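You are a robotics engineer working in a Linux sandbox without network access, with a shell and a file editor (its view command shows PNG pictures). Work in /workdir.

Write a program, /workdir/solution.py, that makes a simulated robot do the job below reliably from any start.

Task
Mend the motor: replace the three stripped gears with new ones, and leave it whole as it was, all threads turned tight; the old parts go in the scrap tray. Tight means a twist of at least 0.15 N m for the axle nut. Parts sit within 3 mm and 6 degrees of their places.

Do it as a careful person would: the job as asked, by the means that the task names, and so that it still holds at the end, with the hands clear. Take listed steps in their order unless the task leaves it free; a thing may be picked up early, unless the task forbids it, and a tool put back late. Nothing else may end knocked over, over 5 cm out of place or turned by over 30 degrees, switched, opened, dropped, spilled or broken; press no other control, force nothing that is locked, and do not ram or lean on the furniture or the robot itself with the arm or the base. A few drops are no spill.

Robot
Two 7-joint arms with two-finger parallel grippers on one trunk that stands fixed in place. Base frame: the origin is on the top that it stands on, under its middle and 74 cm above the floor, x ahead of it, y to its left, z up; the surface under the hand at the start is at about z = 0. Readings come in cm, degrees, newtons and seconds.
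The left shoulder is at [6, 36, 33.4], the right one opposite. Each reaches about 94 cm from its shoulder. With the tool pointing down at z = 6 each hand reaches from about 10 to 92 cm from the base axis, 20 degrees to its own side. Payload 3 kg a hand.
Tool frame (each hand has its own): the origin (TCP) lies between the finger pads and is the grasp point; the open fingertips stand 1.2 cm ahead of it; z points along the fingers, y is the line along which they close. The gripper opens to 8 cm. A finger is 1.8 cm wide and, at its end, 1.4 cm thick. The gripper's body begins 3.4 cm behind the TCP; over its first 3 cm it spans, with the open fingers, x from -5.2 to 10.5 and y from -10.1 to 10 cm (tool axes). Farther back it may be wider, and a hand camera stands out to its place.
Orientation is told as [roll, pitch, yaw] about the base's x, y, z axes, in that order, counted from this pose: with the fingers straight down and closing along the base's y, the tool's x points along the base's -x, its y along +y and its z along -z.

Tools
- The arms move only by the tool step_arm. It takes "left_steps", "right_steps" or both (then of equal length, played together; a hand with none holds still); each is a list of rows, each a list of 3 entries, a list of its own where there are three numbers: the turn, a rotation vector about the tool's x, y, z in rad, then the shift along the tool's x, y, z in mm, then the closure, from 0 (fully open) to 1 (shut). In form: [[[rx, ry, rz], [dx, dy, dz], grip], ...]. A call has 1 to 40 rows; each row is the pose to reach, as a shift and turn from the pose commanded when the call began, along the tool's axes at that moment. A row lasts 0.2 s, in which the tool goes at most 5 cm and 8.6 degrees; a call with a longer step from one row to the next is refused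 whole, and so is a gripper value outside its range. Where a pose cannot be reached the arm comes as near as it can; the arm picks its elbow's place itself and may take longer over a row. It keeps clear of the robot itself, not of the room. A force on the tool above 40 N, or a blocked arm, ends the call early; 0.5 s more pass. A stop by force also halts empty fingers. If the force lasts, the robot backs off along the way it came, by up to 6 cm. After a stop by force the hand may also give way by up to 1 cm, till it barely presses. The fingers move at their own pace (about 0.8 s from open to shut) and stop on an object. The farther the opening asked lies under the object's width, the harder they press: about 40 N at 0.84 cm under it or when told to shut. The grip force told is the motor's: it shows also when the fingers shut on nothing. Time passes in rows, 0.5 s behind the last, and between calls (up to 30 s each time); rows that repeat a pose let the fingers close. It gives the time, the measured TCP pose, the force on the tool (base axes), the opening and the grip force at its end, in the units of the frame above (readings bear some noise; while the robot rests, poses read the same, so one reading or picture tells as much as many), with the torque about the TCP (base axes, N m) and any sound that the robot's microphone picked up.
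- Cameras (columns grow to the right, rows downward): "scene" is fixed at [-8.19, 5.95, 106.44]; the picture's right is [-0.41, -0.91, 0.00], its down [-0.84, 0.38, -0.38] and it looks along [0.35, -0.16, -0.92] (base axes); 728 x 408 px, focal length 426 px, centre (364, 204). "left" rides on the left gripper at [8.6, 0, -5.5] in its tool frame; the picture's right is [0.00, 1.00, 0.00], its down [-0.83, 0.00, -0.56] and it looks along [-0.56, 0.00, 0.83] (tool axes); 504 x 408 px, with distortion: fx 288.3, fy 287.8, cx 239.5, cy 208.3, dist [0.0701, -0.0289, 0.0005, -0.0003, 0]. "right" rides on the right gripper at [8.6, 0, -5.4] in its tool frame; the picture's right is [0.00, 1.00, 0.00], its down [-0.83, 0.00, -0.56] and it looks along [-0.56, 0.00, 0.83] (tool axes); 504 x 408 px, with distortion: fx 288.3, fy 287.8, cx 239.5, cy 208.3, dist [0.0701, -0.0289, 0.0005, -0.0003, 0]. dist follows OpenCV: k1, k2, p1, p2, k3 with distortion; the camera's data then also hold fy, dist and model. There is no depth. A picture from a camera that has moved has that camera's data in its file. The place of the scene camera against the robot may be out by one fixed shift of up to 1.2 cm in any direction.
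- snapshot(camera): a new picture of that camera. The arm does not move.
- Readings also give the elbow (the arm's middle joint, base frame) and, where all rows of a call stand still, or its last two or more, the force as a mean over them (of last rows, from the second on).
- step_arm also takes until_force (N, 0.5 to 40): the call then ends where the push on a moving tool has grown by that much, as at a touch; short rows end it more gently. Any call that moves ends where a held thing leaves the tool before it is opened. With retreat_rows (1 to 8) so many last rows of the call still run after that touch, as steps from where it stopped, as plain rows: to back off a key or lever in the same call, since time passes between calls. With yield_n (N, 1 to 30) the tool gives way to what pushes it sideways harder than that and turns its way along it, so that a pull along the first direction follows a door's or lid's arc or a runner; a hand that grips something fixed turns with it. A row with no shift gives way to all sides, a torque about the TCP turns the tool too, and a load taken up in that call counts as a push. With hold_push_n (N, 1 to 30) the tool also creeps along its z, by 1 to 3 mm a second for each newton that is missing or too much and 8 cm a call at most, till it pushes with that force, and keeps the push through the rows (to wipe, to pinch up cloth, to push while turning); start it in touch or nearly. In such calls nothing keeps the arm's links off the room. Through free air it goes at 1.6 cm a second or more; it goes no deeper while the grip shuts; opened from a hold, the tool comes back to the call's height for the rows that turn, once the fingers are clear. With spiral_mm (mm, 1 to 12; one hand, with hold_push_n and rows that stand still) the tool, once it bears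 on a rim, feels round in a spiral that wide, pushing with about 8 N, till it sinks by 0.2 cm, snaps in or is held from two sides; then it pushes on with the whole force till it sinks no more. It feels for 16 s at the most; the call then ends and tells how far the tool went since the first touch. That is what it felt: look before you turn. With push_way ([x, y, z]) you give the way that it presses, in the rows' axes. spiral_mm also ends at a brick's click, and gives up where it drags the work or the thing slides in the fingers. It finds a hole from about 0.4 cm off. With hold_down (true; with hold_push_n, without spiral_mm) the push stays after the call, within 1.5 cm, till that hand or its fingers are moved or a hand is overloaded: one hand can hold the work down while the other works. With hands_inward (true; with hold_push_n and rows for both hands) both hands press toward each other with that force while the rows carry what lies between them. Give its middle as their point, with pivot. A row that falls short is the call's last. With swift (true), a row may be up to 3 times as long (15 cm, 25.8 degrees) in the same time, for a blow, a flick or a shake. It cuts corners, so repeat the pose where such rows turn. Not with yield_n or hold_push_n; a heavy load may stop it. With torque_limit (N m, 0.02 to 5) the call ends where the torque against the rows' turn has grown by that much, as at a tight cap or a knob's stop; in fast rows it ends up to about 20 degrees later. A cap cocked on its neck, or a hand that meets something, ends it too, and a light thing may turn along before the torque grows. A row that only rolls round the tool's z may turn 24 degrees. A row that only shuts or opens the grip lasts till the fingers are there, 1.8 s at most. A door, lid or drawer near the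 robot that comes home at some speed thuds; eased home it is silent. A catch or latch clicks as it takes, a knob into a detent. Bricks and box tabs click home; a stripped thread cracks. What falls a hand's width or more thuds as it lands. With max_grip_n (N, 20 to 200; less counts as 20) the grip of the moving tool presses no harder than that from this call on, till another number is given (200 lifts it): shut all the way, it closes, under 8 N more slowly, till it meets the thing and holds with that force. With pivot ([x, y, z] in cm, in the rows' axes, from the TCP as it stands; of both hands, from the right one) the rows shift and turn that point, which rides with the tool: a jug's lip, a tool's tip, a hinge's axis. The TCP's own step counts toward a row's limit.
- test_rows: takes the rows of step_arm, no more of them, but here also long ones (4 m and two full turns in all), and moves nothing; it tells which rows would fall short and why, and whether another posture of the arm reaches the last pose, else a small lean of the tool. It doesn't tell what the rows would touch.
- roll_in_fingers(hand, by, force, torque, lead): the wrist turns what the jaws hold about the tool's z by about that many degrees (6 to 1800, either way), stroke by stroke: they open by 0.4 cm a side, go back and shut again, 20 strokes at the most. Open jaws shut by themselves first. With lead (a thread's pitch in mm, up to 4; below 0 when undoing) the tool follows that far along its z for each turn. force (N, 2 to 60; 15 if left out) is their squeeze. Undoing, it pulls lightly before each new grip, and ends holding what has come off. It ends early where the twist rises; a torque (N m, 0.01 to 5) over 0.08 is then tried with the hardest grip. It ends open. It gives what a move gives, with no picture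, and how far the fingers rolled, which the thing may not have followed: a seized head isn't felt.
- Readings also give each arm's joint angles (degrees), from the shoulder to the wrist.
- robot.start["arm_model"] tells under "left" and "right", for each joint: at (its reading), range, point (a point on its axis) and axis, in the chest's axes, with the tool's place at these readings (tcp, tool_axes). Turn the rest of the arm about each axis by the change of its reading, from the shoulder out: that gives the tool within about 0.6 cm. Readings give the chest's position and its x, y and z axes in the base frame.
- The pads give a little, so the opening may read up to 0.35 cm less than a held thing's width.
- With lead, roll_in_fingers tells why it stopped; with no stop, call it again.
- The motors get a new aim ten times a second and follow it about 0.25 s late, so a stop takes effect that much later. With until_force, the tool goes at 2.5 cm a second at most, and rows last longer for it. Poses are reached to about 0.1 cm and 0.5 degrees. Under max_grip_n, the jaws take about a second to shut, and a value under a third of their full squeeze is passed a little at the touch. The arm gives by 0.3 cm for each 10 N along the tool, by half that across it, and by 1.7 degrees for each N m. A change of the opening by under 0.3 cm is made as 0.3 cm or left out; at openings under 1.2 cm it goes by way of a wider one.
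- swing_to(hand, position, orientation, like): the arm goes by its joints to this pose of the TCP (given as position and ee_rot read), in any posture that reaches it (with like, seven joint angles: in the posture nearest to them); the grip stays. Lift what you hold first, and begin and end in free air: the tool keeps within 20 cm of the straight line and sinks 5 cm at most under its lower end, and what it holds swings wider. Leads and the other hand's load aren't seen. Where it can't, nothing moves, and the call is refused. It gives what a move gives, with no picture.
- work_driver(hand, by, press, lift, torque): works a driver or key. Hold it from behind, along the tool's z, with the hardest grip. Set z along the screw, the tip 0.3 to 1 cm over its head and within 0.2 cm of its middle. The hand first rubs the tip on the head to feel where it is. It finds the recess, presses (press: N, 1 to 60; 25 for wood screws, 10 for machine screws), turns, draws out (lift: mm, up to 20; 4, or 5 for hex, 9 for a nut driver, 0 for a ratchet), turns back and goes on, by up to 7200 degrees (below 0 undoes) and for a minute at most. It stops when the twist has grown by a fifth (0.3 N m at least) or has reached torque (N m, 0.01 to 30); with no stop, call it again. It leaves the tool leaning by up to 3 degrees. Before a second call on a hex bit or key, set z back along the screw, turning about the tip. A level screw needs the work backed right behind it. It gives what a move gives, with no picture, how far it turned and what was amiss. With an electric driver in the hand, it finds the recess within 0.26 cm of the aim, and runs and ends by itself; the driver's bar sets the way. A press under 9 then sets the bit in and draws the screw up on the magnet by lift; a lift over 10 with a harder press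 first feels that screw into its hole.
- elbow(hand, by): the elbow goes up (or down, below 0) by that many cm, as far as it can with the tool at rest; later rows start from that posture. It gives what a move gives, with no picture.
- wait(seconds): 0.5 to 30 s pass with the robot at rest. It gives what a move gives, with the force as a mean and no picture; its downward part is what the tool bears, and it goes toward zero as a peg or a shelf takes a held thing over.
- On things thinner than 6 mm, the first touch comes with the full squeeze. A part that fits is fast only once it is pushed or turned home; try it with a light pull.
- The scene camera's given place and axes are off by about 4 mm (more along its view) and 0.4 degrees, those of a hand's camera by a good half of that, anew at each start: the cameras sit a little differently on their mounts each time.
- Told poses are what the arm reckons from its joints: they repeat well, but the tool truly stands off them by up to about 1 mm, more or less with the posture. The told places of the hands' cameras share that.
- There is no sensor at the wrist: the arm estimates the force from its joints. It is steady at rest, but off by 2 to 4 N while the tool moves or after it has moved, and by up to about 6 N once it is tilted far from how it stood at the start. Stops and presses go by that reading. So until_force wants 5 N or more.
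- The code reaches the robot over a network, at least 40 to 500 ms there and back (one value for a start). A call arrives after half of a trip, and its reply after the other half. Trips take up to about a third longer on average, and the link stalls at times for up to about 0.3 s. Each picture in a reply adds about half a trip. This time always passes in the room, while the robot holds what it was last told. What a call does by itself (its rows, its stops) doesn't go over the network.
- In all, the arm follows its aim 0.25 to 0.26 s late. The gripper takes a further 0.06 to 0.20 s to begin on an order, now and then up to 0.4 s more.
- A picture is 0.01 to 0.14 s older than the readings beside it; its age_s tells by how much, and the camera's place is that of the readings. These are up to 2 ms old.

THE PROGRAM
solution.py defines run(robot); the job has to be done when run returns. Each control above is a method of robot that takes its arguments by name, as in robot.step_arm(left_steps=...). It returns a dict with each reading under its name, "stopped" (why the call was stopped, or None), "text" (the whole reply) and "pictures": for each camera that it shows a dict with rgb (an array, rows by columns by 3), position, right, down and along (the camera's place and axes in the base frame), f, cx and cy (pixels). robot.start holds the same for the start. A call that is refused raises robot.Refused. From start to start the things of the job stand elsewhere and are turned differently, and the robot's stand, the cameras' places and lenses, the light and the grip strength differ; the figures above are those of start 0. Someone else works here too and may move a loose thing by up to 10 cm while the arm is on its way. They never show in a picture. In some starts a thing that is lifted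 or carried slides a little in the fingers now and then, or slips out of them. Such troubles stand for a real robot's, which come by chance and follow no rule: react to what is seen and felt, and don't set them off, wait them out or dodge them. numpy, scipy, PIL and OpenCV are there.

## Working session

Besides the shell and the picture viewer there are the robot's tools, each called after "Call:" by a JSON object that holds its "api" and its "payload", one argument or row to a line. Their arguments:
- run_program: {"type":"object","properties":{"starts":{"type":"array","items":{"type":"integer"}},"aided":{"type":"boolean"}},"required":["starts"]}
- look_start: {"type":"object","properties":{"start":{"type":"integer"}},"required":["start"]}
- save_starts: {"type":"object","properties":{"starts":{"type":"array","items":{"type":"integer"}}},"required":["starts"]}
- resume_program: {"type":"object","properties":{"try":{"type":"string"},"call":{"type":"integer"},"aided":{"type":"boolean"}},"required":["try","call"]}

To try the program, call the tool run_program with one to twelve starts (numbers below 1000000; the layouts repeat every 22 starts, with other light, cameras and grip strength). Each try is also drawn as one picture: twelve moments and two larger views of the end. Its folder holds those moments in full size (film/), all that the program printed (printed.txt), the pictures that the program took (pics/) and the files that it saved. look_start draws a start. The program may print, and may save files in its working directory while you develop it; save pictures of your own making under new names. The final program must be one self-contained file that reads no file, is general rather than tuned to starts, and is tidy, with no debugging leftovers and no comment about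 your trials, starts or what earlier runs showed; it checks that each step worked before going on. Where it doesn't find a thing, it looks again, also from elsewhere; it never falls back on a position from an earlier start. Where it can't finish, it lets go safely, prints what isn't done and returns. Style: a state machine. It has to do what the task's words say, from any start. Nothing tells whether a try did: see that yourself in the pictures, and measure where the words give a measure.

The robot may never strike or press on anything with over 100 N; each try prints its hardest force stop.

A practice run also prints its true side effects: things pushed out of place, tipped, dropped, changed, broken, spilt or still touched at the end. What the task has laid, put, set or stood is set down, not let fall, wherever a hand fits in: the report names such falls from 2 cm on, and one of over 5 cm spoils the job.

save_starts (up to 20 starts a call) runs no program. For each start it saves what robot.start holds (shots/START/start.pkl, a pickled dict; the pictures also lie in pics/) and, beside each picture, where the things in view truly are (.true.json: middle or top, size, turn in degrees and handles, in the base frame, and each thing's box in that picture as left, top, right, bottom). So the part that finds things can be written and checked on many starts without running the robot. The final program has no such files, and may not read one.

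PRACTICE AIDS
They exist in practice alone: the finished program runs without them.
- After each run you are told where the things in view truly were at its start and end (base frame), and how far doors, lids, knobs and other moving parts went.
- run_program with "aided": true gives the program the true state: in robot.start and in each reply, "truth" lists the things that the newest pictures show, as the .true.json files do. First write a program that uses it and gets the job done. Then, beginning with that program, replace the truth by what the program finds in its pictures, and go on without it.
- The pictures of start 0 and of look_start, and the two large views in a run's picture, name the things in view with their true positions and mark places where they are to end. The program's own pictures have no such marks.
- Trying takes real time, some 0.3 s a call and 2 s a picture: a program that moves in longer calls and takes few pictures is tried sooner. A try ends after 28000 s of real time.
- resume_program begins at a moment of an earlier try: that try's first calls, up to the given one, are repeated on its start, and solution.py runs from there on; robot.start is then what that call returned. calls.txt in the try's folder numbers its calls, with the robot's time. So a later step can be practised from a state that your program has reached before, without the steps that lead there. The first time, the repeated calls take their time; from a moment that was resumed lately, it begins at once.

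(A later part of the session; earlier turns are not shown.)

```bash
cd /workdir && cat build.sh && wc -l src/*.py dev/devwrap.py && cat src/a_head.py
```

```text
#!/bin/bash
# usage: build.sh stub|dev|final
cd /workdir
case $1 in
 stub) files="src/a_head.py src/b_arm.py dev/stub_eyes.py src/d_job.py dev/devwrap.py";;
 dev) files="src/a_head.py src/b_arm.py src/c_eyes.py src/d_job.py dev/devwrap.py";;
 final) files="src/a_head.py src/b_arm.py src/c_eyes.py src/d_job.py";;
esac
python - $files <<'P'
import sys
open('/workdir/solution.py','w').write('\n\n\n'.join(open(f).read().strip('\n') for f in sys.argv[1:])+'\n')
P
python -m py_compile solution.py
  143 src/a_head.py
  175 src/b_arm.py
  459 src/c_eyes.py
  758 src/d_job.py
   71 dev/devwrap.py
 1606 total
"""Mend the hub motor: take it apart, scrap the stripped gears, fit new ones and close it again.

Lengths are in cm and angles in degrees. A pose is [x, y, z, roll, pitch, yaw] in the base frame.
The pose of a part is that of the middle of its underside. The hand's frame has its origin at the
TCP and lies like the base frame when the fingers point straight down at yaw 0, so its camera
stands on its -x side and a positive pitch leans the hand away from the camera.
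"""
from dataclasses import dataclass
from itertools import islice, product

import cv2
import numpy as np
from scipy import ndimage
from scipy.spatial.transform import Rotation


# ---------------------------------------------------------------- geometry

def pose_at(xy, z, yaw=0.0, pitch=0.0):
    return np.array([xy[0], xy[1], z, 0.0, pitch, yaw])


def raised(pose, by):
    return pose + [0, 0, by, 0, 0, 0]


def turned(pose, by):
    return pose + [0, 0, 0, 0, 0, by]


def at_height(pose, z):
    return raised(pose, z - pose[2])


def wrap(angle, period=360.0):
    return (angle + period / 2) % period - period / 2


def heading(angle):
    angle = np.radians(angle)
    return np.stack([np.cos(angle), np.sin(angle)], -1)


def bearing(vector):
    return np.degrees(np.arctan2(vector[..., 1], vector[..., 0]))


def distance(a, b):
    """As seen from above."""
    return np.linalg.norm(np.asarray(a)[..., :2] - np.asarray(b)[..., :2], axis=-1)


def frame(pose):
    matrix = np.eye(4)
    matrix[:3, :3] = Rotation.from_euler('xyz', pose[3:], degrees=True).as_matrix()
    matrix[:3, 3] = pose[:3]
    return matrix


def pose_of(matrix, yaw_near=0.0):
    pose = np.r_[matrix[:3, 3], Rotation.from_matrix(matrix[:3, :3]).as_euler('xyz', degrees=True)]
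    pose[5] = yaw_near + wrap(pose[5] - yaw_near)
    return pose


def carried(matrix, points):
    return points @ matrix[:3, :3].T + matrix[:3, 3]


def slant(matrix):
    """The angle of a frame's z axis from the upright."""
    return np.degrees(np.arccos(np.clip(matrix[2, 2], -1, 1)))


def local(pose, points):
    """Points seen from an upright thing: along its yaw, across it, and their height."""
    along = heading(pose[5])
    offset = points[..., :2] - pose[:2]
    return offset @ along, offset @ [-along[1], along[0]], points[..., 2]


def line_through(poses, step, turn):
    """Evenly spaced poses on the straight lines from the first pose to the last."""
    line = []
    for start, end in zip(poses, poses[1:]):
        change = end - start
        count = max(np.linalg.norm(change[:3]) / step, np.linalg.norm(change[3:]) / turn, 1)
        line += list(np.linspace(start, end, int(np.ceil(count)) + 1)[1:])
    return line


# ---------------------------------------------------------------- the motor's parts

@dataclass(frozen=True)
class Kind:
    name: str
    radius: float
    height: float
    seat: float         # height of its underside in the motor
    entry: float        # height of its underside where its bore meets the axle or pin
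    grip_height: float  # of the TCP over its underside
    width: float        # between the pads
    opening: float      # of the fingers that clears it in the motor
    leeway: float       # by how much the hand may lean otherwise and still fit it
    keyed: float = 0.0  # height over its seat from which it goes on only at the right yaw
    lean: float = 0.0   # pitch of the hand that keeps the gripper's body clear of the axle
    reversible: bool = False

    def middle(self, pose):
        return carried(frame(pose), np.array([0, 0, self.height / 2]))

    def rims(self):
        """Points round its underside and its top."""
        return np.vstack([np.c_[self.radius * heading(np.arange(0, 360, 30)), np.full(12, z)] for z in (0, min(self.height, 1.3))])


AXLE_TOP = 15.9
SHELL_DECK = 6.53           # height of the shell's flat top over its underside
PIN_TOP = 10.3
PIN_CIRCLE = 3.375
SUN_TOP = 9.5
SUN_TEETH, GEAR_TEETH, RING_TEETH = 18, 27, 72
TOOTH = 360 / GEAR_TEETH
THREAD_PITCH_MM = 1.75

NUT = Kind('axle nut', 1.25, 1.2, 14.3, AXLE_TOP, 1.55, 1.9, 3.2, 4)
SPACER = Kind('spacer', 1.1, 1.3, 13.0, AXLE_TOP, 1.35, 2.15, 3.35, 20, reversible=True)
SHELL = Kind('hub shell', 7.0, 8.0, 5.0, AXLE_TOP - 6.0, 7.9, 3.4, 4.6, 8, keyed=1.2)
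PLATE = Kind('retaining plate', 4.3, 1.4, 9.6, AXLE_TOP, 1.93, 2.85, 3.75, 6, keyed=0.7, lean=40)
OLD_GEAR = Kind('stripped gear', 2.175, 1.2, 8.3, PIN_TOP, 1.4, 4.2, 5.4, 17, reversible=True)
NEW_GEAR = Kind('new gear', 2.175, 1.2, 8.3, PIN_TOP, 1.4, 4.2, 5.4, 17, keyed=1.2, reversible=True)

BOARD_TOP, PEG_SEAT = 1.5, 2.3
TRAY_SIZE, TRAY_RIM, TRAY_FLOOR = np.array([20.0, 13.0]), 3.0, 0.4
LEAFLET_WIDTH, LEAFLET_DEPTH, LEAFLET_HEIGHT, LEAFLET_SLOPE = 42.0, 19.3, 26.5, 1.75


class Setback(Exception):
    """A step did not work out; the job looks again and repeats it."""


class Slipped(Setback):
    """The part has left the fingers."""
```

```bash
cd /workdir && cat src/b_arm.py
```

```text
# ---------------------------------------------------------------- the arms

TOOL_AXES = np.array([-1.0, 1.0, -1.0])
SIDES = {'left': 1, 'right': -1}
SHOULDERS = {name: np.array([6.0, 36.0 * side]) for name, side in SIDES.items()}
SHOULDER_HEIGHT, FOREARM_BULGE = 33.4, 8.8
SPANS = (22.0, 68.5)        # the range between shoulder and wrist, less the bulge
WRIST = np.array([0.0, 0.0, 20.7])
FULL_OPENING = 8.0


class Arm:
    """One arm. Every move is reckoned from the measured pose, which takes out its lag."""

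    def __init__(self, robot, name):
        self.robot, self.name = robot, name
        self.side, self.shoulder = SIDES[name], SHOULDERS[name]
        self.read(robot.start)
        self.opening = self.width
        self.camera_place = carried(np.linalg.inv(frame(self.pose)), np.array(robot.start['pictures'][name]['position']))
        self.mount = np.zeros(6)    # how the camera truly sits, seen from its told place

    def read(self, reply):
        def reading(key):
            return np.array(reply[f'{self.name}_{key}'], float)
        self.pose = np.r_[reading('position'), reading('ee_rot')]
        wrist_yaw = bearing(self.pose[:2] - self.shoulder) + self.side * reading('joint angles')[6]
        self.pose[5] = wrist_yaw + wrap(self.pose[5] - wrist_yaw)
        self.width, self.squeeze = reading('grip_width'), reading('grip_force')
        return reply

    def easy_yaw(self, xy):
        """The yaw at which the wrist is in the middle of its range there."""
        return bearing(xy[:2] - self.shoulder) - 40 * self.side

    def yaws(self, xy, near, period=360.0):
        """The yaws, whole periods from the given one, that the wrist can take there."""
        middle = self.easy_yaw(xy)
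        first = middle + wrap(near - middle, period)
        steps = np.arange(-(360 // period), 360 // period + 1)
        return [yaw for yaw in first + period * steps if abs(yaw - middle) < 170]

    def drawn_in(self, pose):
        """The pose, moved toward the shoulder as far as the arm's length asks."""
        wrist = carried(frame(pose), WRIST)
        reach = FOREARM_BULGE + np.sqrt(max(SPANS[1] ** 2 - (wrist[2] - SHOULDER_HEIGHT) ** 2, 0))
        inward = heading(bearing(self.shoulder - wrist[:2]))
        return pose + np.r_[max(distance(wrist, self.shoulder) - reach, 0) * inward, 0, 0, 0, 0]

    def rows(self, poses):
        back = np.linalg.inv(frame(self.pose))
        grip = float(np.clip(1 - self.opening / FULL_OPENING, 0, 1))
        rows, turn = [], np.zeros(3)
        for pose in poses:
            change = back @ frame(pose)
            before, turn = turn, Rotation.from_matrix(change[:3, :3]).as_rotvec()
            if np.linalg.norm(turn - before) > np.pi:
                turn = turn * (1 - 2 * np.pi / np.linalg.norm(turn))
            rows.append([(turn * TOOL_AXES).tolist(), (10 * change[:3, 3] * TOOL_AXES).tolist(), grip])
        return {f'{self.name}_steps': rows}

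    def step(self, poses, **options):
        holding = self.opening == 0 and self.width > 1
        reply = self.read(self.robot.step_arm(**self.rows(poses), **options))
        if holding and (self.width < 1 or 'left the' in (reply['stopped'] or '')):
            raise Slipped('the part has left the fingers')
        return reply

    def can_follow(self, path):
        line = line_through([self.pose, *path], step=100, turn=80)
        return 'every row is in reach' in self.robot.test_rows(**self.rows(line))['text']

    def move(self, *path, step=3.5):
        """Goes through free air."""
        line = line_through([self.pose, *path], step, turn=7.0)
        for first in range(0, len(line), 22):
            reply = self.step(line[first:first + 22])
            if reply['stopped'] or np.linalg.norm(self.pose[:3] - line[:first + 22][-1][:3]) > 1:
                raise Setback(reply['stopped'] or 'a pose is out of reach')

    def feel_to(self, pose, step=0.15, force=7):
        """Goes slowly till the pose is reached or the hand meets something. True at a touch."""
        step = max(step, np.linalg.norm(pose[:3] - self.pose[:3]) / 36)
        return bool(self.step(line_through([self.pose, pose], step, turn=1.5), until_force=force)['stopped'])

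    def feel_round(self, width_mm):
        """Presses down lightly and circles till what the hand holds sinks."""
        down = -frame(self.pose)[2, :3] * TOOL_AXES
        self.step([self.pose] * 3, hold_push_n=8, spiral_mm=width_mm, push_way=down.tolist())

    def set_opening(self, opening):
        self.opening = opening
        self.step([self.pose])

    def roll(self, by, **options):
        lead = THREAD_PITCH_MM if by > 0 else -THREAD_PITCH_MM
        reply = self.read(self.robot.roll_in_fingers(hand=self.name, by=by, force=30, lead=lead, **options))
        self.opening = 0 if self.squeeze > 5 else self.width
        return reply['stopped'] or ''

    def unwind(self):
        """Turns the wrist to the middle of its range and raises the elbow again."""
        self.move(pose_at(self.pose, self.pose[2], self.easy_yaw(self.pose)))
        self.read(self.robot.elbow(hand=self.name, by=15))

    def swing_to(self, pose, joints):
        self.read(self.robot.swing_to(hand=self.name, position=pose[:3].tolist(),
                                      orientation=wrap(pose[3:]).tolist(), like=joints))

    def rest(self):
        """Goes up and outward, where it leaves the whole table to the other arm."""
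        self.move(at_height(self.pose, max(self.pose[2], 45)))
        self.swing_to(np.array([39, 41 * self.side, 60, -12 * self.side, 0, 0]), [20, -35, -22, 108, 0, 107, 0])


# ---------------------------------------------------------------- clearance

def hand_points(opening):
    """Points on the outside of the fingers, the gripper's body, its camera and the wrist."""
    def block(xs, ys, zs):
        return np.stack(np.meshgrid(xs, ys, zs), -1).reshape(-1, 3)
    both = np.array([-1, 1])
    around = heading(np.arange(0, 360, 45))
    return np.vstack([
        block([-0.9, 0, 0.9], np.outer(opening / 2 + np.array([0, 0.7, 1.4]), both), [-1.2]),
        block(1.0 * both, (opening / 2 + 1.7) * both, [0.7]),
        block(1.1 * both, (opening / 2 + 2.8) * both, [2.4]),
        block(2.2 * both, np.linspace(-10.1, 10.1, 9), [3.4, 10]),
        block([5.2], 1.7 * both, [4.5, 9]),
        block([-10.5, -8, -5], 2.3 * both, [3.6, 9]),
        *[np.c_[6.5 * around, np.full(8, z)] for z in (12, 19, 26)]])


def table_top(points):
    return points[..., 2] + 3


def post(xy, radius, top):
    return lambda points: np.maximum(distance(points, xy) - radius, points[..., 2] - top)


def tray_walls(pose):
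    def gap(points):
        along, across, z = local(pose, points)
        outside = np.maximum(abs(along) - TRAY_SIZE[0] / 2, abs(across) - TRAY_SIZE[1] / 2)
        return np.maximum(abs(outside + 0.2) - 0.3, z - TRAY_RIM)
    return gap


def leaflet_wedge(pose):
    def gap(points):
        depth, across, z = local(pose, points)
        face = (z - LEAFLET_SLOPE * depth) / np.hypot(1, LEAFLET_SLOPE)
        return np.max([face, abs(across) - LEAFLET_WIDTH / 2, depth - LEAFLET_DEPTH, z - LEAFLET_HEIGHT], 0)
    return gap


def riding(points, poses):
    """Where points that ride with the hand are at each of the poses."""
    turns = Rotation.from_euler('xyz', poses[:, 3:], degrees=True).as_matrix()
    return np.einsum('nij,kj->nki', turns, points) + poses[:, None, :3]


def forearm_points(arm, poses):
    """Points on the forearm's lower end, which bulges out to the right of the way the arm reaches."""
    wrists = riding(WRIST[None], poses)
    offsets = np.stack(np.meshgrid([-14, -FOREARM_BULGE, -4], [-13, -6, 4], [-5.5, 3]), -1).reshape(-1, 3)
    return riding(offsets, np.c_[wrists[:, 0], np.zeros((len(poses), 2)), bearing(wrists[:, 0, :2] - arm.shoulder)])


def cramp(arm, poses):
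    """By how much the wrist comes nearer to its own shoulder, or goes farther from it, than suits the elbow."""
    wrists = riding(WRIST[None], np.atleast_2d(poses))[:, 0]
    span = np.hypot(distance(wrists, arm.shoulder) - FOREARM_BULGE, wrists[:, 2] - SHOULDER_HEIGHT)
    return max(0.0, SPANS[0] - span.min(), span.max() - SPANS[1])
```

```bash
cd /workdir && sed -n 1,400p src/d_job.py
```

```text
# ---------------------------------------------------------------- the job

CRUISE = AXLE_TOP + 3.3      # height of the TCP that clears the axle with a small part in hand
LOOKOUT = 40.0               # height of the TCP for a wide view
HOVER = 6.0                  # of the TCP over a grip, for the last look
TRAY_HOVER = 12.0            # likewise over the tray, to see all of it
PATIENCE = 14                # setbacks, searches and second tries in one move before the job is given up
NUT_TORQUE = 0.3             # N m
LEANS = (-19, 45)            # the range of the hand's pitch with the fingertips at the table


@dataclass(eq=False)
class Part:
    kind: Kind
    pin: int = None             # which of the three pins a gear belongs on
    home: np.ndarray = None     # its pose in the motor
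    pose: np.ndarray = None     # where it was last known to be
    in_motor: bool = True

    @property
    def upright(self):
        return slant(frame(self.pose)) < 1


def cheapest_first(options):
    return [option for _, option in sorted(options, key=lambda entry: entry[0])]


def grip_pose(kind, pose, yaw, lean):
    """The hand's pose on an upright part."""
    height = kind.grip_height + (0 if kind.lean else 0.25 * abs(np.sin(np.radians(lean))))
    return pose_at(pose[:2] + (0.12 * heading(yaw) if kind.lean else 0), pose[2] + height, yaw, lean)


class Job:
    """A state machine: each state is a method that returns the next one."""

    def __init__(self, robot):
        self.robot = robot
        self.arms = {name: Arm(robot, name) for name in SIDES}
        self.arm = self.arms['left']
        self.nut, self.spacer, self.shell, self.plate = (Part(kind) for kind in (NUT, SPACER, SHELL, PLATE))
        self.old = [Part(OLD_GEAR, pin) for pin in range(3)]
        self.new = [Part(NEW_GEAR, pin, in_motor=False) for pin in range(3)]
        covers = [self.nut, self.spacer, self.shell, self.plate]
        self.parts = covers + self.old + self.new
        self.moves = ([(part, self.set_aside) for part in covers] + [(part, self.scrap) for part in self.old]
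                      + [(part, self.fit) for part in self.new + covers[::-1]])
        self.axle = self.leaflet = self.tray = self.board = self.bench = self.lettering = self.shell_spot = None
        self.held = None        # the frame of the held part, seen from the hand
        self.grip = None        # the hand's pose for the coming grasp
        self.goal = None        # of the last travel
        self.setbacks, self.failed_goals = 0, []
        self.unchecked = list(self.old)

    def run(self):
        state = self.find_motor
        while state:
            state = self.attempt(state) if self.setbacks <= PATIENCE else self.give_up()

    def attempt(self, state):
        print('STATE', state.__name__, self.moves[0][0].kind.name if self.moves else '')  # dev
        try:
            return state()
        except (Setback, self.robot.Refused) as setback:
            print(f'{state.__name__}: {setback}')
            if isinstance(setback, Slipped) and self.held is not None:
                self.part.pose, self.part.in_motor, self.held = pose_of(frame(self.arm.pose) @ self.held), False, None
            elif self.goal is not None:
                self.failed_goals.append(self.goal)
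            self.setbacks += 1
            return self.recover

    @property
    def part(self):
        return self.moves[0][0] if self.moves else None

    @property
    def destination(self):
        return self.moves[0][1]

    def move_done(self):
        self.moves.pop(0)
        self.setbacks, self.failed_goals = 0, []
        return self.next_move

    # ------------------------------------------------ getting about

    def obstacles(self):
        """For each known thing but the part in work, a function that gives the gap to it."""
        things = [post([2, 0], 6, 12), post([-1, 0], 3, 90), *[post(xy, 9, 45) for xy in SHOULDERS.values()]]
        if self.bench is not None:
            things.append(self.bench.wall)
        if self.leaflet is not None:
            things.append(leaflet_wedge(self.leaflet))
        if self.tray is not None:
            things.append(tray_walls(self.tray))
        if self.axle is not None:
            things += [post(self.axle, 7, SHELL.seat + SHELL_DECK - 0.3 if self.shell.in_motor else OLD_GEAR.seat - 0.3),
                       post(self.axle, 1.7, AXLE_TOP)]
        for part in self.parts:
            if part is not self.part and part.pose is not None:
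                kind, z = part.kind, part.pose[2]
                things += [post(part.pose, kind.radius, z + min(kind.height, SHELL_DECK) - 0.3), post(part.pose, 1.1, z + kind.height)]
        return things

    def gaps(self, points, poses):
        """The least gap to each obstacle as the hand, with these points on it, goes through the poses."""
        poses = np.atleast_2d(poses)
        placed = riding(points, poses)
        gaps = [gap(placed).min() for gap in [table_top, *self.obstacles()]]
        if self.leaflet is not None:
            gaps.append(leaflet_wedge(self.leaflet)(forearm_points(self.arm, poses)).min())
        return np.array(gaps)

    def clutter_gap(self, points, pose):
        placed = np.hstack([riding(points, pose[None]), forearm_points(self.arm, pose[None])])
        return self.bench.clutter(placed).min()

    def outline(self):
        """Points on the hand and on what it holds."""
        points = hand_points(max(self.arm.width, self.arm.opening))
        return points if self.held is None else np.vstack([points, carried(self.held, self.part.kind.rims())])

    def routes(self, goal):
        """Clear ways to a pose, the best first: up, across by one corner at most, and down."""
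        start, points = self.arm.pose, self.outline()
        wanted = np.minimum(2.5, self.gaps(points, [start, goal]) - 0.15)
        across = bearing(goal - start) + 90
        sides = (0, 180) if distance(start, goal) > 15 else range(0, 360, 60)
        asides = [np.zeros(2)] + [by * heading(across + side) for by in (4, 8, 13) for side in sides]
        options = []
        for height, aside in product(max(start[2], goal[2]) + np.array([0, 3, 6, 9, 12, 16, 20, 26]), asides):
            corners = start, (start + goal) / 2 + np.r_[aside, 0, 0, 0, 0], goal
            path = [*[self.arm.drawn_in(at_height(corner, height)) for corner in corners], goal]
            line = line_through([start, *path], step=1.5, turn=8)
            options.append((height + 0.3 * np.linalg.norm(aside) + 3 * cramp(self.arm, line), (path, line)))
        return (path for path, line in cheapest_first(options) if np.all(self.gaps(points, line) >= wanted))

    def travel(self, goals, above):
        """Goes to so far above the first of the goals that the arm can reach, and returns that goal.
        Goals like those that have led to a setback come last."""
        def failures(goal):
            return sum(distance(goal, failed) < 2.5 and abs(wrap(goal[5] - failed[5])) < 35 for failed in self.failed_goals)
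        for goal in sorted(goals, key=failures):
            for path in islice(self.routes(raised(goal, above(goal) if callable(above) else above)), 3):
                if self.arm.can_follow([*path, goal]):
                    self.goal = goal
                    self.arm.move(*path, step=3.5 if self.held is None else 2.5)
                    return goal
        raise Setback('no way leads there')

    def look_from(self, xy, yaw, z=LOOKOUT):
        self.travel([pose_at(xy, z, option) for option in self.arm.yaws(np.array(xy), yaw)], 0)
        return View(self.arm)

    def viewpoints(self, point, aways, earlier=()):
        """The hand's poses that show a point from so far away and from another side than the earlier views, the best first."""
        arm, points, costs = self.arm, self.outline(), []
        yaws = [yaw for yaw in arm.yaws(point, 0, 30) if all(abs(wrap(yaw - other)) > 55 for other in earlier)]
        for away, lean, yaw in product(aways, (0, 25), yaws):
            pose = pose_at([0, 0], 0, yaw, lean)
            pose[:3] = point - carried(frame(pose), np.array([0.5, 0, -away]))
            if self.gaps(points, pose).min() > 2:
                sight = np.linspace(carried(frame(pose), arm.camera_place), point, 60)
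                sight = sight[np.linalg.norm(sight - point, axis=1) > 1.2]
                blocked = min(gap(sight).min() for gap in self.obstacles()) < -0.1
                costs.append((away + lean / 5 + abs(yaw - arm.pose[5]) / 40 + 3 * cramp(arm, pose) + 20 * blocked, pose))
        return cheapest_first(costs)

    def look_at(self, point, aways, earlier=()):
        self.travel(self.viewpoints(point, aways, earlier)[:10], 0)
        return View(self.arm)

    def ranked(self, poses, points):
        """The poses with enough room for the hand on its way down, the most comfortable first."""
        costs = []
        for pose in poses:
            line = [raised(pose, by) for by in np.linspace(0, HOVER, 4)]
            room = self.gaps(points, line).min()
            if room > 0.3:
                crowded = max(0, 1 - self.clutter_gap(points, pose)) if self.bench.room(pose) > 0 else 0
                twist = abs(pose[5] - self.arm.easy_yaw(pose))
                costs.append((4 * max(0, 2.5 - room) + crowded + 2 * cramp(self.arm, line) + twist / 120 + abs(pose[4]) / 6, pose))
        return cheapest_first(costs)

    def motor_grips(self, part):
        """The hand's poses on a part that sits in the motor, the best first."""
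        kind, home = part.kind, part.home
        if part.pin is not None:
            wishes = [bearing(home[:2] - self.axle) + off for off in (0, 10, -10, 20, -20)]
        elif kind is PLATE:
            wishes = sorted(wrap(home[5] + 60 + np.array([0, 120, 240])), key=abs)
        else:
            wishes = -self.arm.side * np.array([120, 150, 180, 90])
        return [grip_pose(kind, home, yaw, kind.lean) for wish in wishes for yaw in self.arm.yaws(home, wish)]

    def bench_grips(self, part):
        """The hand's poses on a loose part, the best first."""
        kind, pose = part.kind, part.pose
        if not part.upright:
            return self.righting_grips(part)
        if kind is PLATE:
            yaws = self.arm.yaws(pose, pose[5] + 60, 120)
        elif kind is SHELL:
            yaws = [yaw for grip in self.motor_grips(part) for yaw in self.arm.yaws(pose, pose[5] + grip[5] - part.home[5])]
        else:
            yaws = self.arm.yaws(pose, pose[5], 60 if kind is NUT else 15)
        points = hand_points(kind.width + 1.4)
        usual, leaning = ([grip_pose(kind, pose, yaw, lean) for lean in leans for yaw in yaws]
                          for leans in ([kind.lean], [lean for lean in (0, 15, 30, *LEANS) if abs(lean - kind.lean) > 5]))
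        askew = [turned(grip, by) for grip in usual + leaning for by in (-15, 15)] if kind is NUT else []
        return [grip for grips in (usual, leaning, askew) for grip in self.ranked(grips, points)[:10]]

    def righting_grips(self, part):
        """The hand's poses on a part that has tipped, from which a turn of the wrist sets it upright
        or at least over the edge on which it would fall back."""
        kind, matrix = part.kind, frame(part.pose)
        tip, toward = slant(matrix), bearing(matrix[:3, 2])
        level = carried(matrix, kind.rims())[:, 2].min() + 1.6
        place = carried(matrix, np.array([0, 0, kind.grip_height if tip < 45 else kind.height / 2]))
        place[2] = max(place[2], level - 0.2)
        if tip > 160:
            options = [(yaw, sign) for yaw in self.arm.yaws(place, 0, 30) for sign in (1, -1)]
        else:
            options = [(yaw, sign) for sign in (1, -1) for off in ((0, 25, -25, 50, -50) if tip < 25 else (0,))
                       for yaw in self.arm.yaws(place, toward + 90 - 90 * sign + off)]
        grips = []
        for lean in (LEANS[0], 0, 15, 30, LEANS[1]):
            for yaw, sign in options:
                needed = lean - sign * tip
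                if abs(needed - np.clip(needed, *LEANS)) < max(42, tip - 63):
                    grips.append((abs(needed - np.clip(needed, *LEANS)), pose_at(place, place[2] + 0.004 * abs(lean), yaw, lean)))
        points = hand_points(kind.width + 1.8)
        return [grip for least in (1, 30, 180) for grip in self.ranked([grip for rest, grip in grips if rest < least], points)[:6]]

    def parking(self, part):
        """Spots on the bare table for a part, each with a yaw of the hand, the best first."""
        arm, kind = self.arm, part.kind
        spots = np.stack(np.meshgrid(np.arange(20, 70, 2.0), np.arange(-70, 71, 2.0), [0.5]), -1).reshape(-1, 3)
        around = np.min([gap(spots) for gap in [self.bench.room, *self.obstacles()]], 0) - kind.radius
        if self.shell.in_motor and part is not self.shell:
            around = np.minimum(around, distance(spots, self.shell_spot) - SHELL.radius - kind.radius - 1)
        usable = (around > 1.2) & (abs(distance(spots, arm.shoulder) - 45) < 17)
        points, found = hand_points(kind.width + 1.4), []
        for spot, free in zip(spots[usable], around[usable]):
            cost = distance(spot, self.axle) + 1.5 * max(0, 17 - leaflet_wedge(self.leaflet)(spot)) + max(0, 5 - free)
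            for turn in (-60, -30, 0, 30, 60) if kind.lean else (0, 45, 90):
                hand = grip_pose(kind, pose_at(spot, 0), bearing(spot[:2] - arm.shoulder) - arm.side * turn, kind.lean)
                room = min(free, self.gaps(points, hand)[1:].min(), self.clutter_gap(points, hand) + 0.5)
                if room > 1:
                    found.append((cost + 6 * max(0, 3 - room) + 3 * cramp(arm, hand), (spot[:2], hand[5])))
        return cheapest_first(found)

    # ------------------------------------------------ seeing

    def seek(self, what, shape, guess, reach, lookouts, count=1, turn=180.0):
        """Looks from one place after another till that many of a thing are seen."""
        for xy, yaw in lookouts:
            view = self.look_from(xy, yaw)
            found = locate(view, shape, guess, reach, turn=turn)
            if len(found) >= count:
                return view, [pose for _, pose in found[:count]]
        raise Setback(f'{what} not found')

    def may_be(self, view, part, point):
        """Whether what the view shows at a point is neither another part nor a picture on the leaflet."""
        for other in self.parts:
            if other is not part and other.pose is not None and other.kind is not SHELL and (other.kind is part.kind or not other.in_motor):
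                gap = np.linalg.norm(view.pixels(other.kind.middle(other.pose)) - view.pixels(point)) / view.scale(point)
                if gap < np.clip(0.8 * other.kind.radius, 1.2, 1.7):
                    return False
        return point[2] > 0 and leaflet_wedge(self.leaflet)(np.linspace(point, view.camera[:3, 3])).min() > -0.5

    def sightings(self, view, part, guess, reach):
        """The poses at which the view shows the part lying loose and upright, the likeliest first."""
        found = [pose for _, pose in locate(view, SHAPES[part.kind], pose_at(guess, guess[2]), reach)
                 if self.may_be(view, part, part.kind.middle(pose))]
        return [by_lettering(view, pose, self.lettering) for pose in found] if part.kind is SHELL else found

    def clues(self, view, part):
        """Points where the view shows something like the part, on any surface it may have fallen on, the best first."""
        kind, here = part.kind, self.arm.pose
        tops = [SHELL.seat + SHELL_DECK] if self.shell.in_motor else [OLD_GEAR.seat, SUN_TOP, PIN_TOP]
        surfaces = [(here, 0, 24), (self.board, BOARD_TOP, 14), (self.board, PEG_SEAT, 14), *[(self.axle, z, 7) for z in tops]]
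        if not self.shell.in_motor and part is not self.shell:
            surfaces.append((self.shell.pose, SHELL_DECK, 6))
        found = [(1 + score, kind.middle(pose)) for xy, z, reach in surfaces if distance(xy, here) < 24 + reach
                 for score, pose in locate(view, SHAPES[kind], pose_at(xy, z), reach)]
        if kind not in (SHELL, PLATE):
            found += [hit for xy, z, reach in surfaces[:2] for hit in patches(view, kind, pose_at(xy, z + kind.height / 2), reach)
                      if z or self.bench.room(hit[1]) > -1 or self.in_tray(hit[1])]
        return [point for _, point in distinct(found, 1.2) if self.may_be(view, part, point)]

    def examine(self, part, point, seen_from):
        """Looks closely from two sides. The pose of the part, however it lies near the point, or None."""
        kind, views = part.kind, []
        for _ in range(2):
            try:
                views.append(self.look_at(point, kind.height / 2 + np.array([6, 9, 12, 17]), [view.yaw for view in views]))
            except Setback:
                return None
        score, pose = tumbled(views, kind, point, [self.axle_solid], toward=seen_from.camera[:3, 3])
        print('  . EXAMINE', point, score, pose)  # dev
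        if score < ALL_ROUND[kind].enough or not all(self.may_be(view, part, kind.middle(pose)) for view in views):
            return None
        if slant(frame(pose)) < (12 if kind is NUT else 5):
            pose = pose_at(kind.middle(pose), max(0.0, kind.middle(pose)[2] - kind.height / 2), pose[5])
        return by_lettering(views[1], pose, self.lettering) if kind is SHELL else pose

    def in_tray(self, point):
        along, across, z = local(self.tray, point[:3])
        return abs(along) < TRAY_SIZE[0] / 2 - 0.8 and abs(across) < TRAY_SIZE[1] / 2 - 0.8 and z < TRAY_RIM

    @property
    def axle_solid(self):
        return pose_at(self.axle, 0), (0.65, SUN_TOP, AXLE_TOP)

    def seen_in_motor(self, part, view=None):
        """The pose of a part on its axle or pin, or None."""
        view = view or View(self.arm)
        pose = on_post(view, part.kind, part.home, [self.axle_solid])
        return by_lettering(view, pose, self.lettering) if part.kind is SHELL and pose is not None else pose

    def sits(self, part, pose):
        period = 360 if part.kind is SHELL else SHAPES[part.kind].period
        return (abs(pose[2] - part.kind.seat) < 0.28
                and (part.kind not in (SHELL, PLATE) or abs(wrap(pose[5] - part.home[5], period)) < 4))

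    def measure_held(self):
        if slant(self.held) > 50:
            return
        kind, hand, view = self.part.kind, frame(self.arm.pose), View(self.arm)
        guess = pose_of(hand @ self.held)
        seen = in_fingers(view, kind, guess)
        if seen is None:
            score, seen = tumbled([view], kind, kind.middle(guess))
            print('TUMBLED IN HAND', score, seen)  # dev
            if score < ALL_ROUND[kind].enough:
                raise Setback('the part is not seen in the fingers')
        print('  . HELD', pose_of(self.held), pose_of(np.linalg.inv(hand) @ frame(seen)))  # dev
        self.held = np.linalg.inv(hand) @ frame(seen)

    # ------------------------------------------------ states: getting to know the bench

    def find_motor(self):
        if self.axle is None:
            self.arms['right'].rest()
            self.arm.move(at_height(self.arm.pose, LOOKOUT), pose_at([38, 0], LOOKOUT, -60))
        lookouts = [([26, 0], 180), ([30, 15], 180), ([30, -15], 180), ([30, 0], 0)]
        _, (motor,) = self.seek('motor', CLOSED_MOTOR, pose_at([24, 0], SHELL.seat), 30, lookouts)
        self.axle = motor[:2]
        if distance(self.axle, self.arm.shoulder) < 31:
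            self.arm.move(pose_at([40, 10], LOOKOUT, 0))
            self.arm.rest()
            self.arm = self.arms['right']
            self.arm.move(pose_at([40, -20], LOOKOUT + 4, 0), pose_at([36, 0], LOOKOUT, 0))
        return self.survey

    def survey(self):
        """Finds the things round the motor, then the motor's exact place together with the camera's."""
        side, axle = self.arm.side, self.axle
        behind = [(axle + [13, aside], 180) for aside in (0, 12, -12)]
        wide, _ = self.seek('new gears', SHAPES[NEW_GEAR], pose_at(axle + [8, 0], PEG_SEAT), 40, behind, count=3)
        ahead = [(axle + [14, aside], 0) for aside in (0, 8, -8)]
        front, (self.leaflet,) = self.seek('leaflet', LEAFLET, pose_at(axle + [20, 0], 0), 14, ahead, turn=27)
        beside = self.look_from(axle + [24, 38 * side], 0)
        close = [self.look_from(axle, yaw * side, z) for yaw, z in ((-30, 23), (-210, 23), (-120, CRUISE))]
        home = calibrate(close, CLOSED_MOTOR, pose_at(axle, SHELL.seat))
        home = refine([*close, wide], CLOSED_MOTOR, home, LYING, with_mount=True)
        if min(likeness(view, CLOSED_MOTOR, home) for view in close) < 0.4:
            raise Setback('the pictures of the motor do not agree')
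        self.axle, self.lettering = home[:2], sum(lettering(view, home) for view in close)
        for part in (self.nut, self.spacer, self.shell):
            part.home = part.pose = at_height(home, part.kind.seat)

        gears = [pose for _, pose in locate(wide, SHAPES[NEW_GEAR], pose_at(axle + [8, 0], PEG_SEAT), 40)]
        for part, pose in zip(self.new, sorted(gears[:3], key=lambda gear: distance(gear, axle))):
            part.pose = pose
        self.board = np.mean([part.pose[:2] for part in self.new], 0)
        trays = locate(wide, TRAY, pose_at(axle + [8, 0], 0), 36)
        self.tray = trays[0][1] if trays else self.seek('scrap tray', TRAY, pose_at(axle + [8, 0], 0), 45, behind[1:])[1][0]
        self.bench = Bench([wide, front, beside])
        spots = self.parking(self.shell)
        if not spots:
            raise Setback('no room on the table')
        self.shell_spot = spots[0][0]
        print('  . SURVEY', home, self.arm.mount, self.tray, self.leaflet, self.shell_spot)  # dev
        return self.next_move

    def inspect_gearing(self):
        """The plate's arms lie on the pins, and each gear meshes with one tooth pointing straight outward."""
        self.plate.home = pose_at(self.axle, PLATE.seat)
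        for yaw in (180, -120 * self.arm.side, -60 * self.arm.side):
            seen = self.seen_in_motor(self.plate, self.look_from(self.axle + 2 * heading(yaw + 180), yaw, CRUISE + 1))
            if seen is not None:
                break
        else:
            self.plate.home = None
            raise Setback('retaining plate not found')
```

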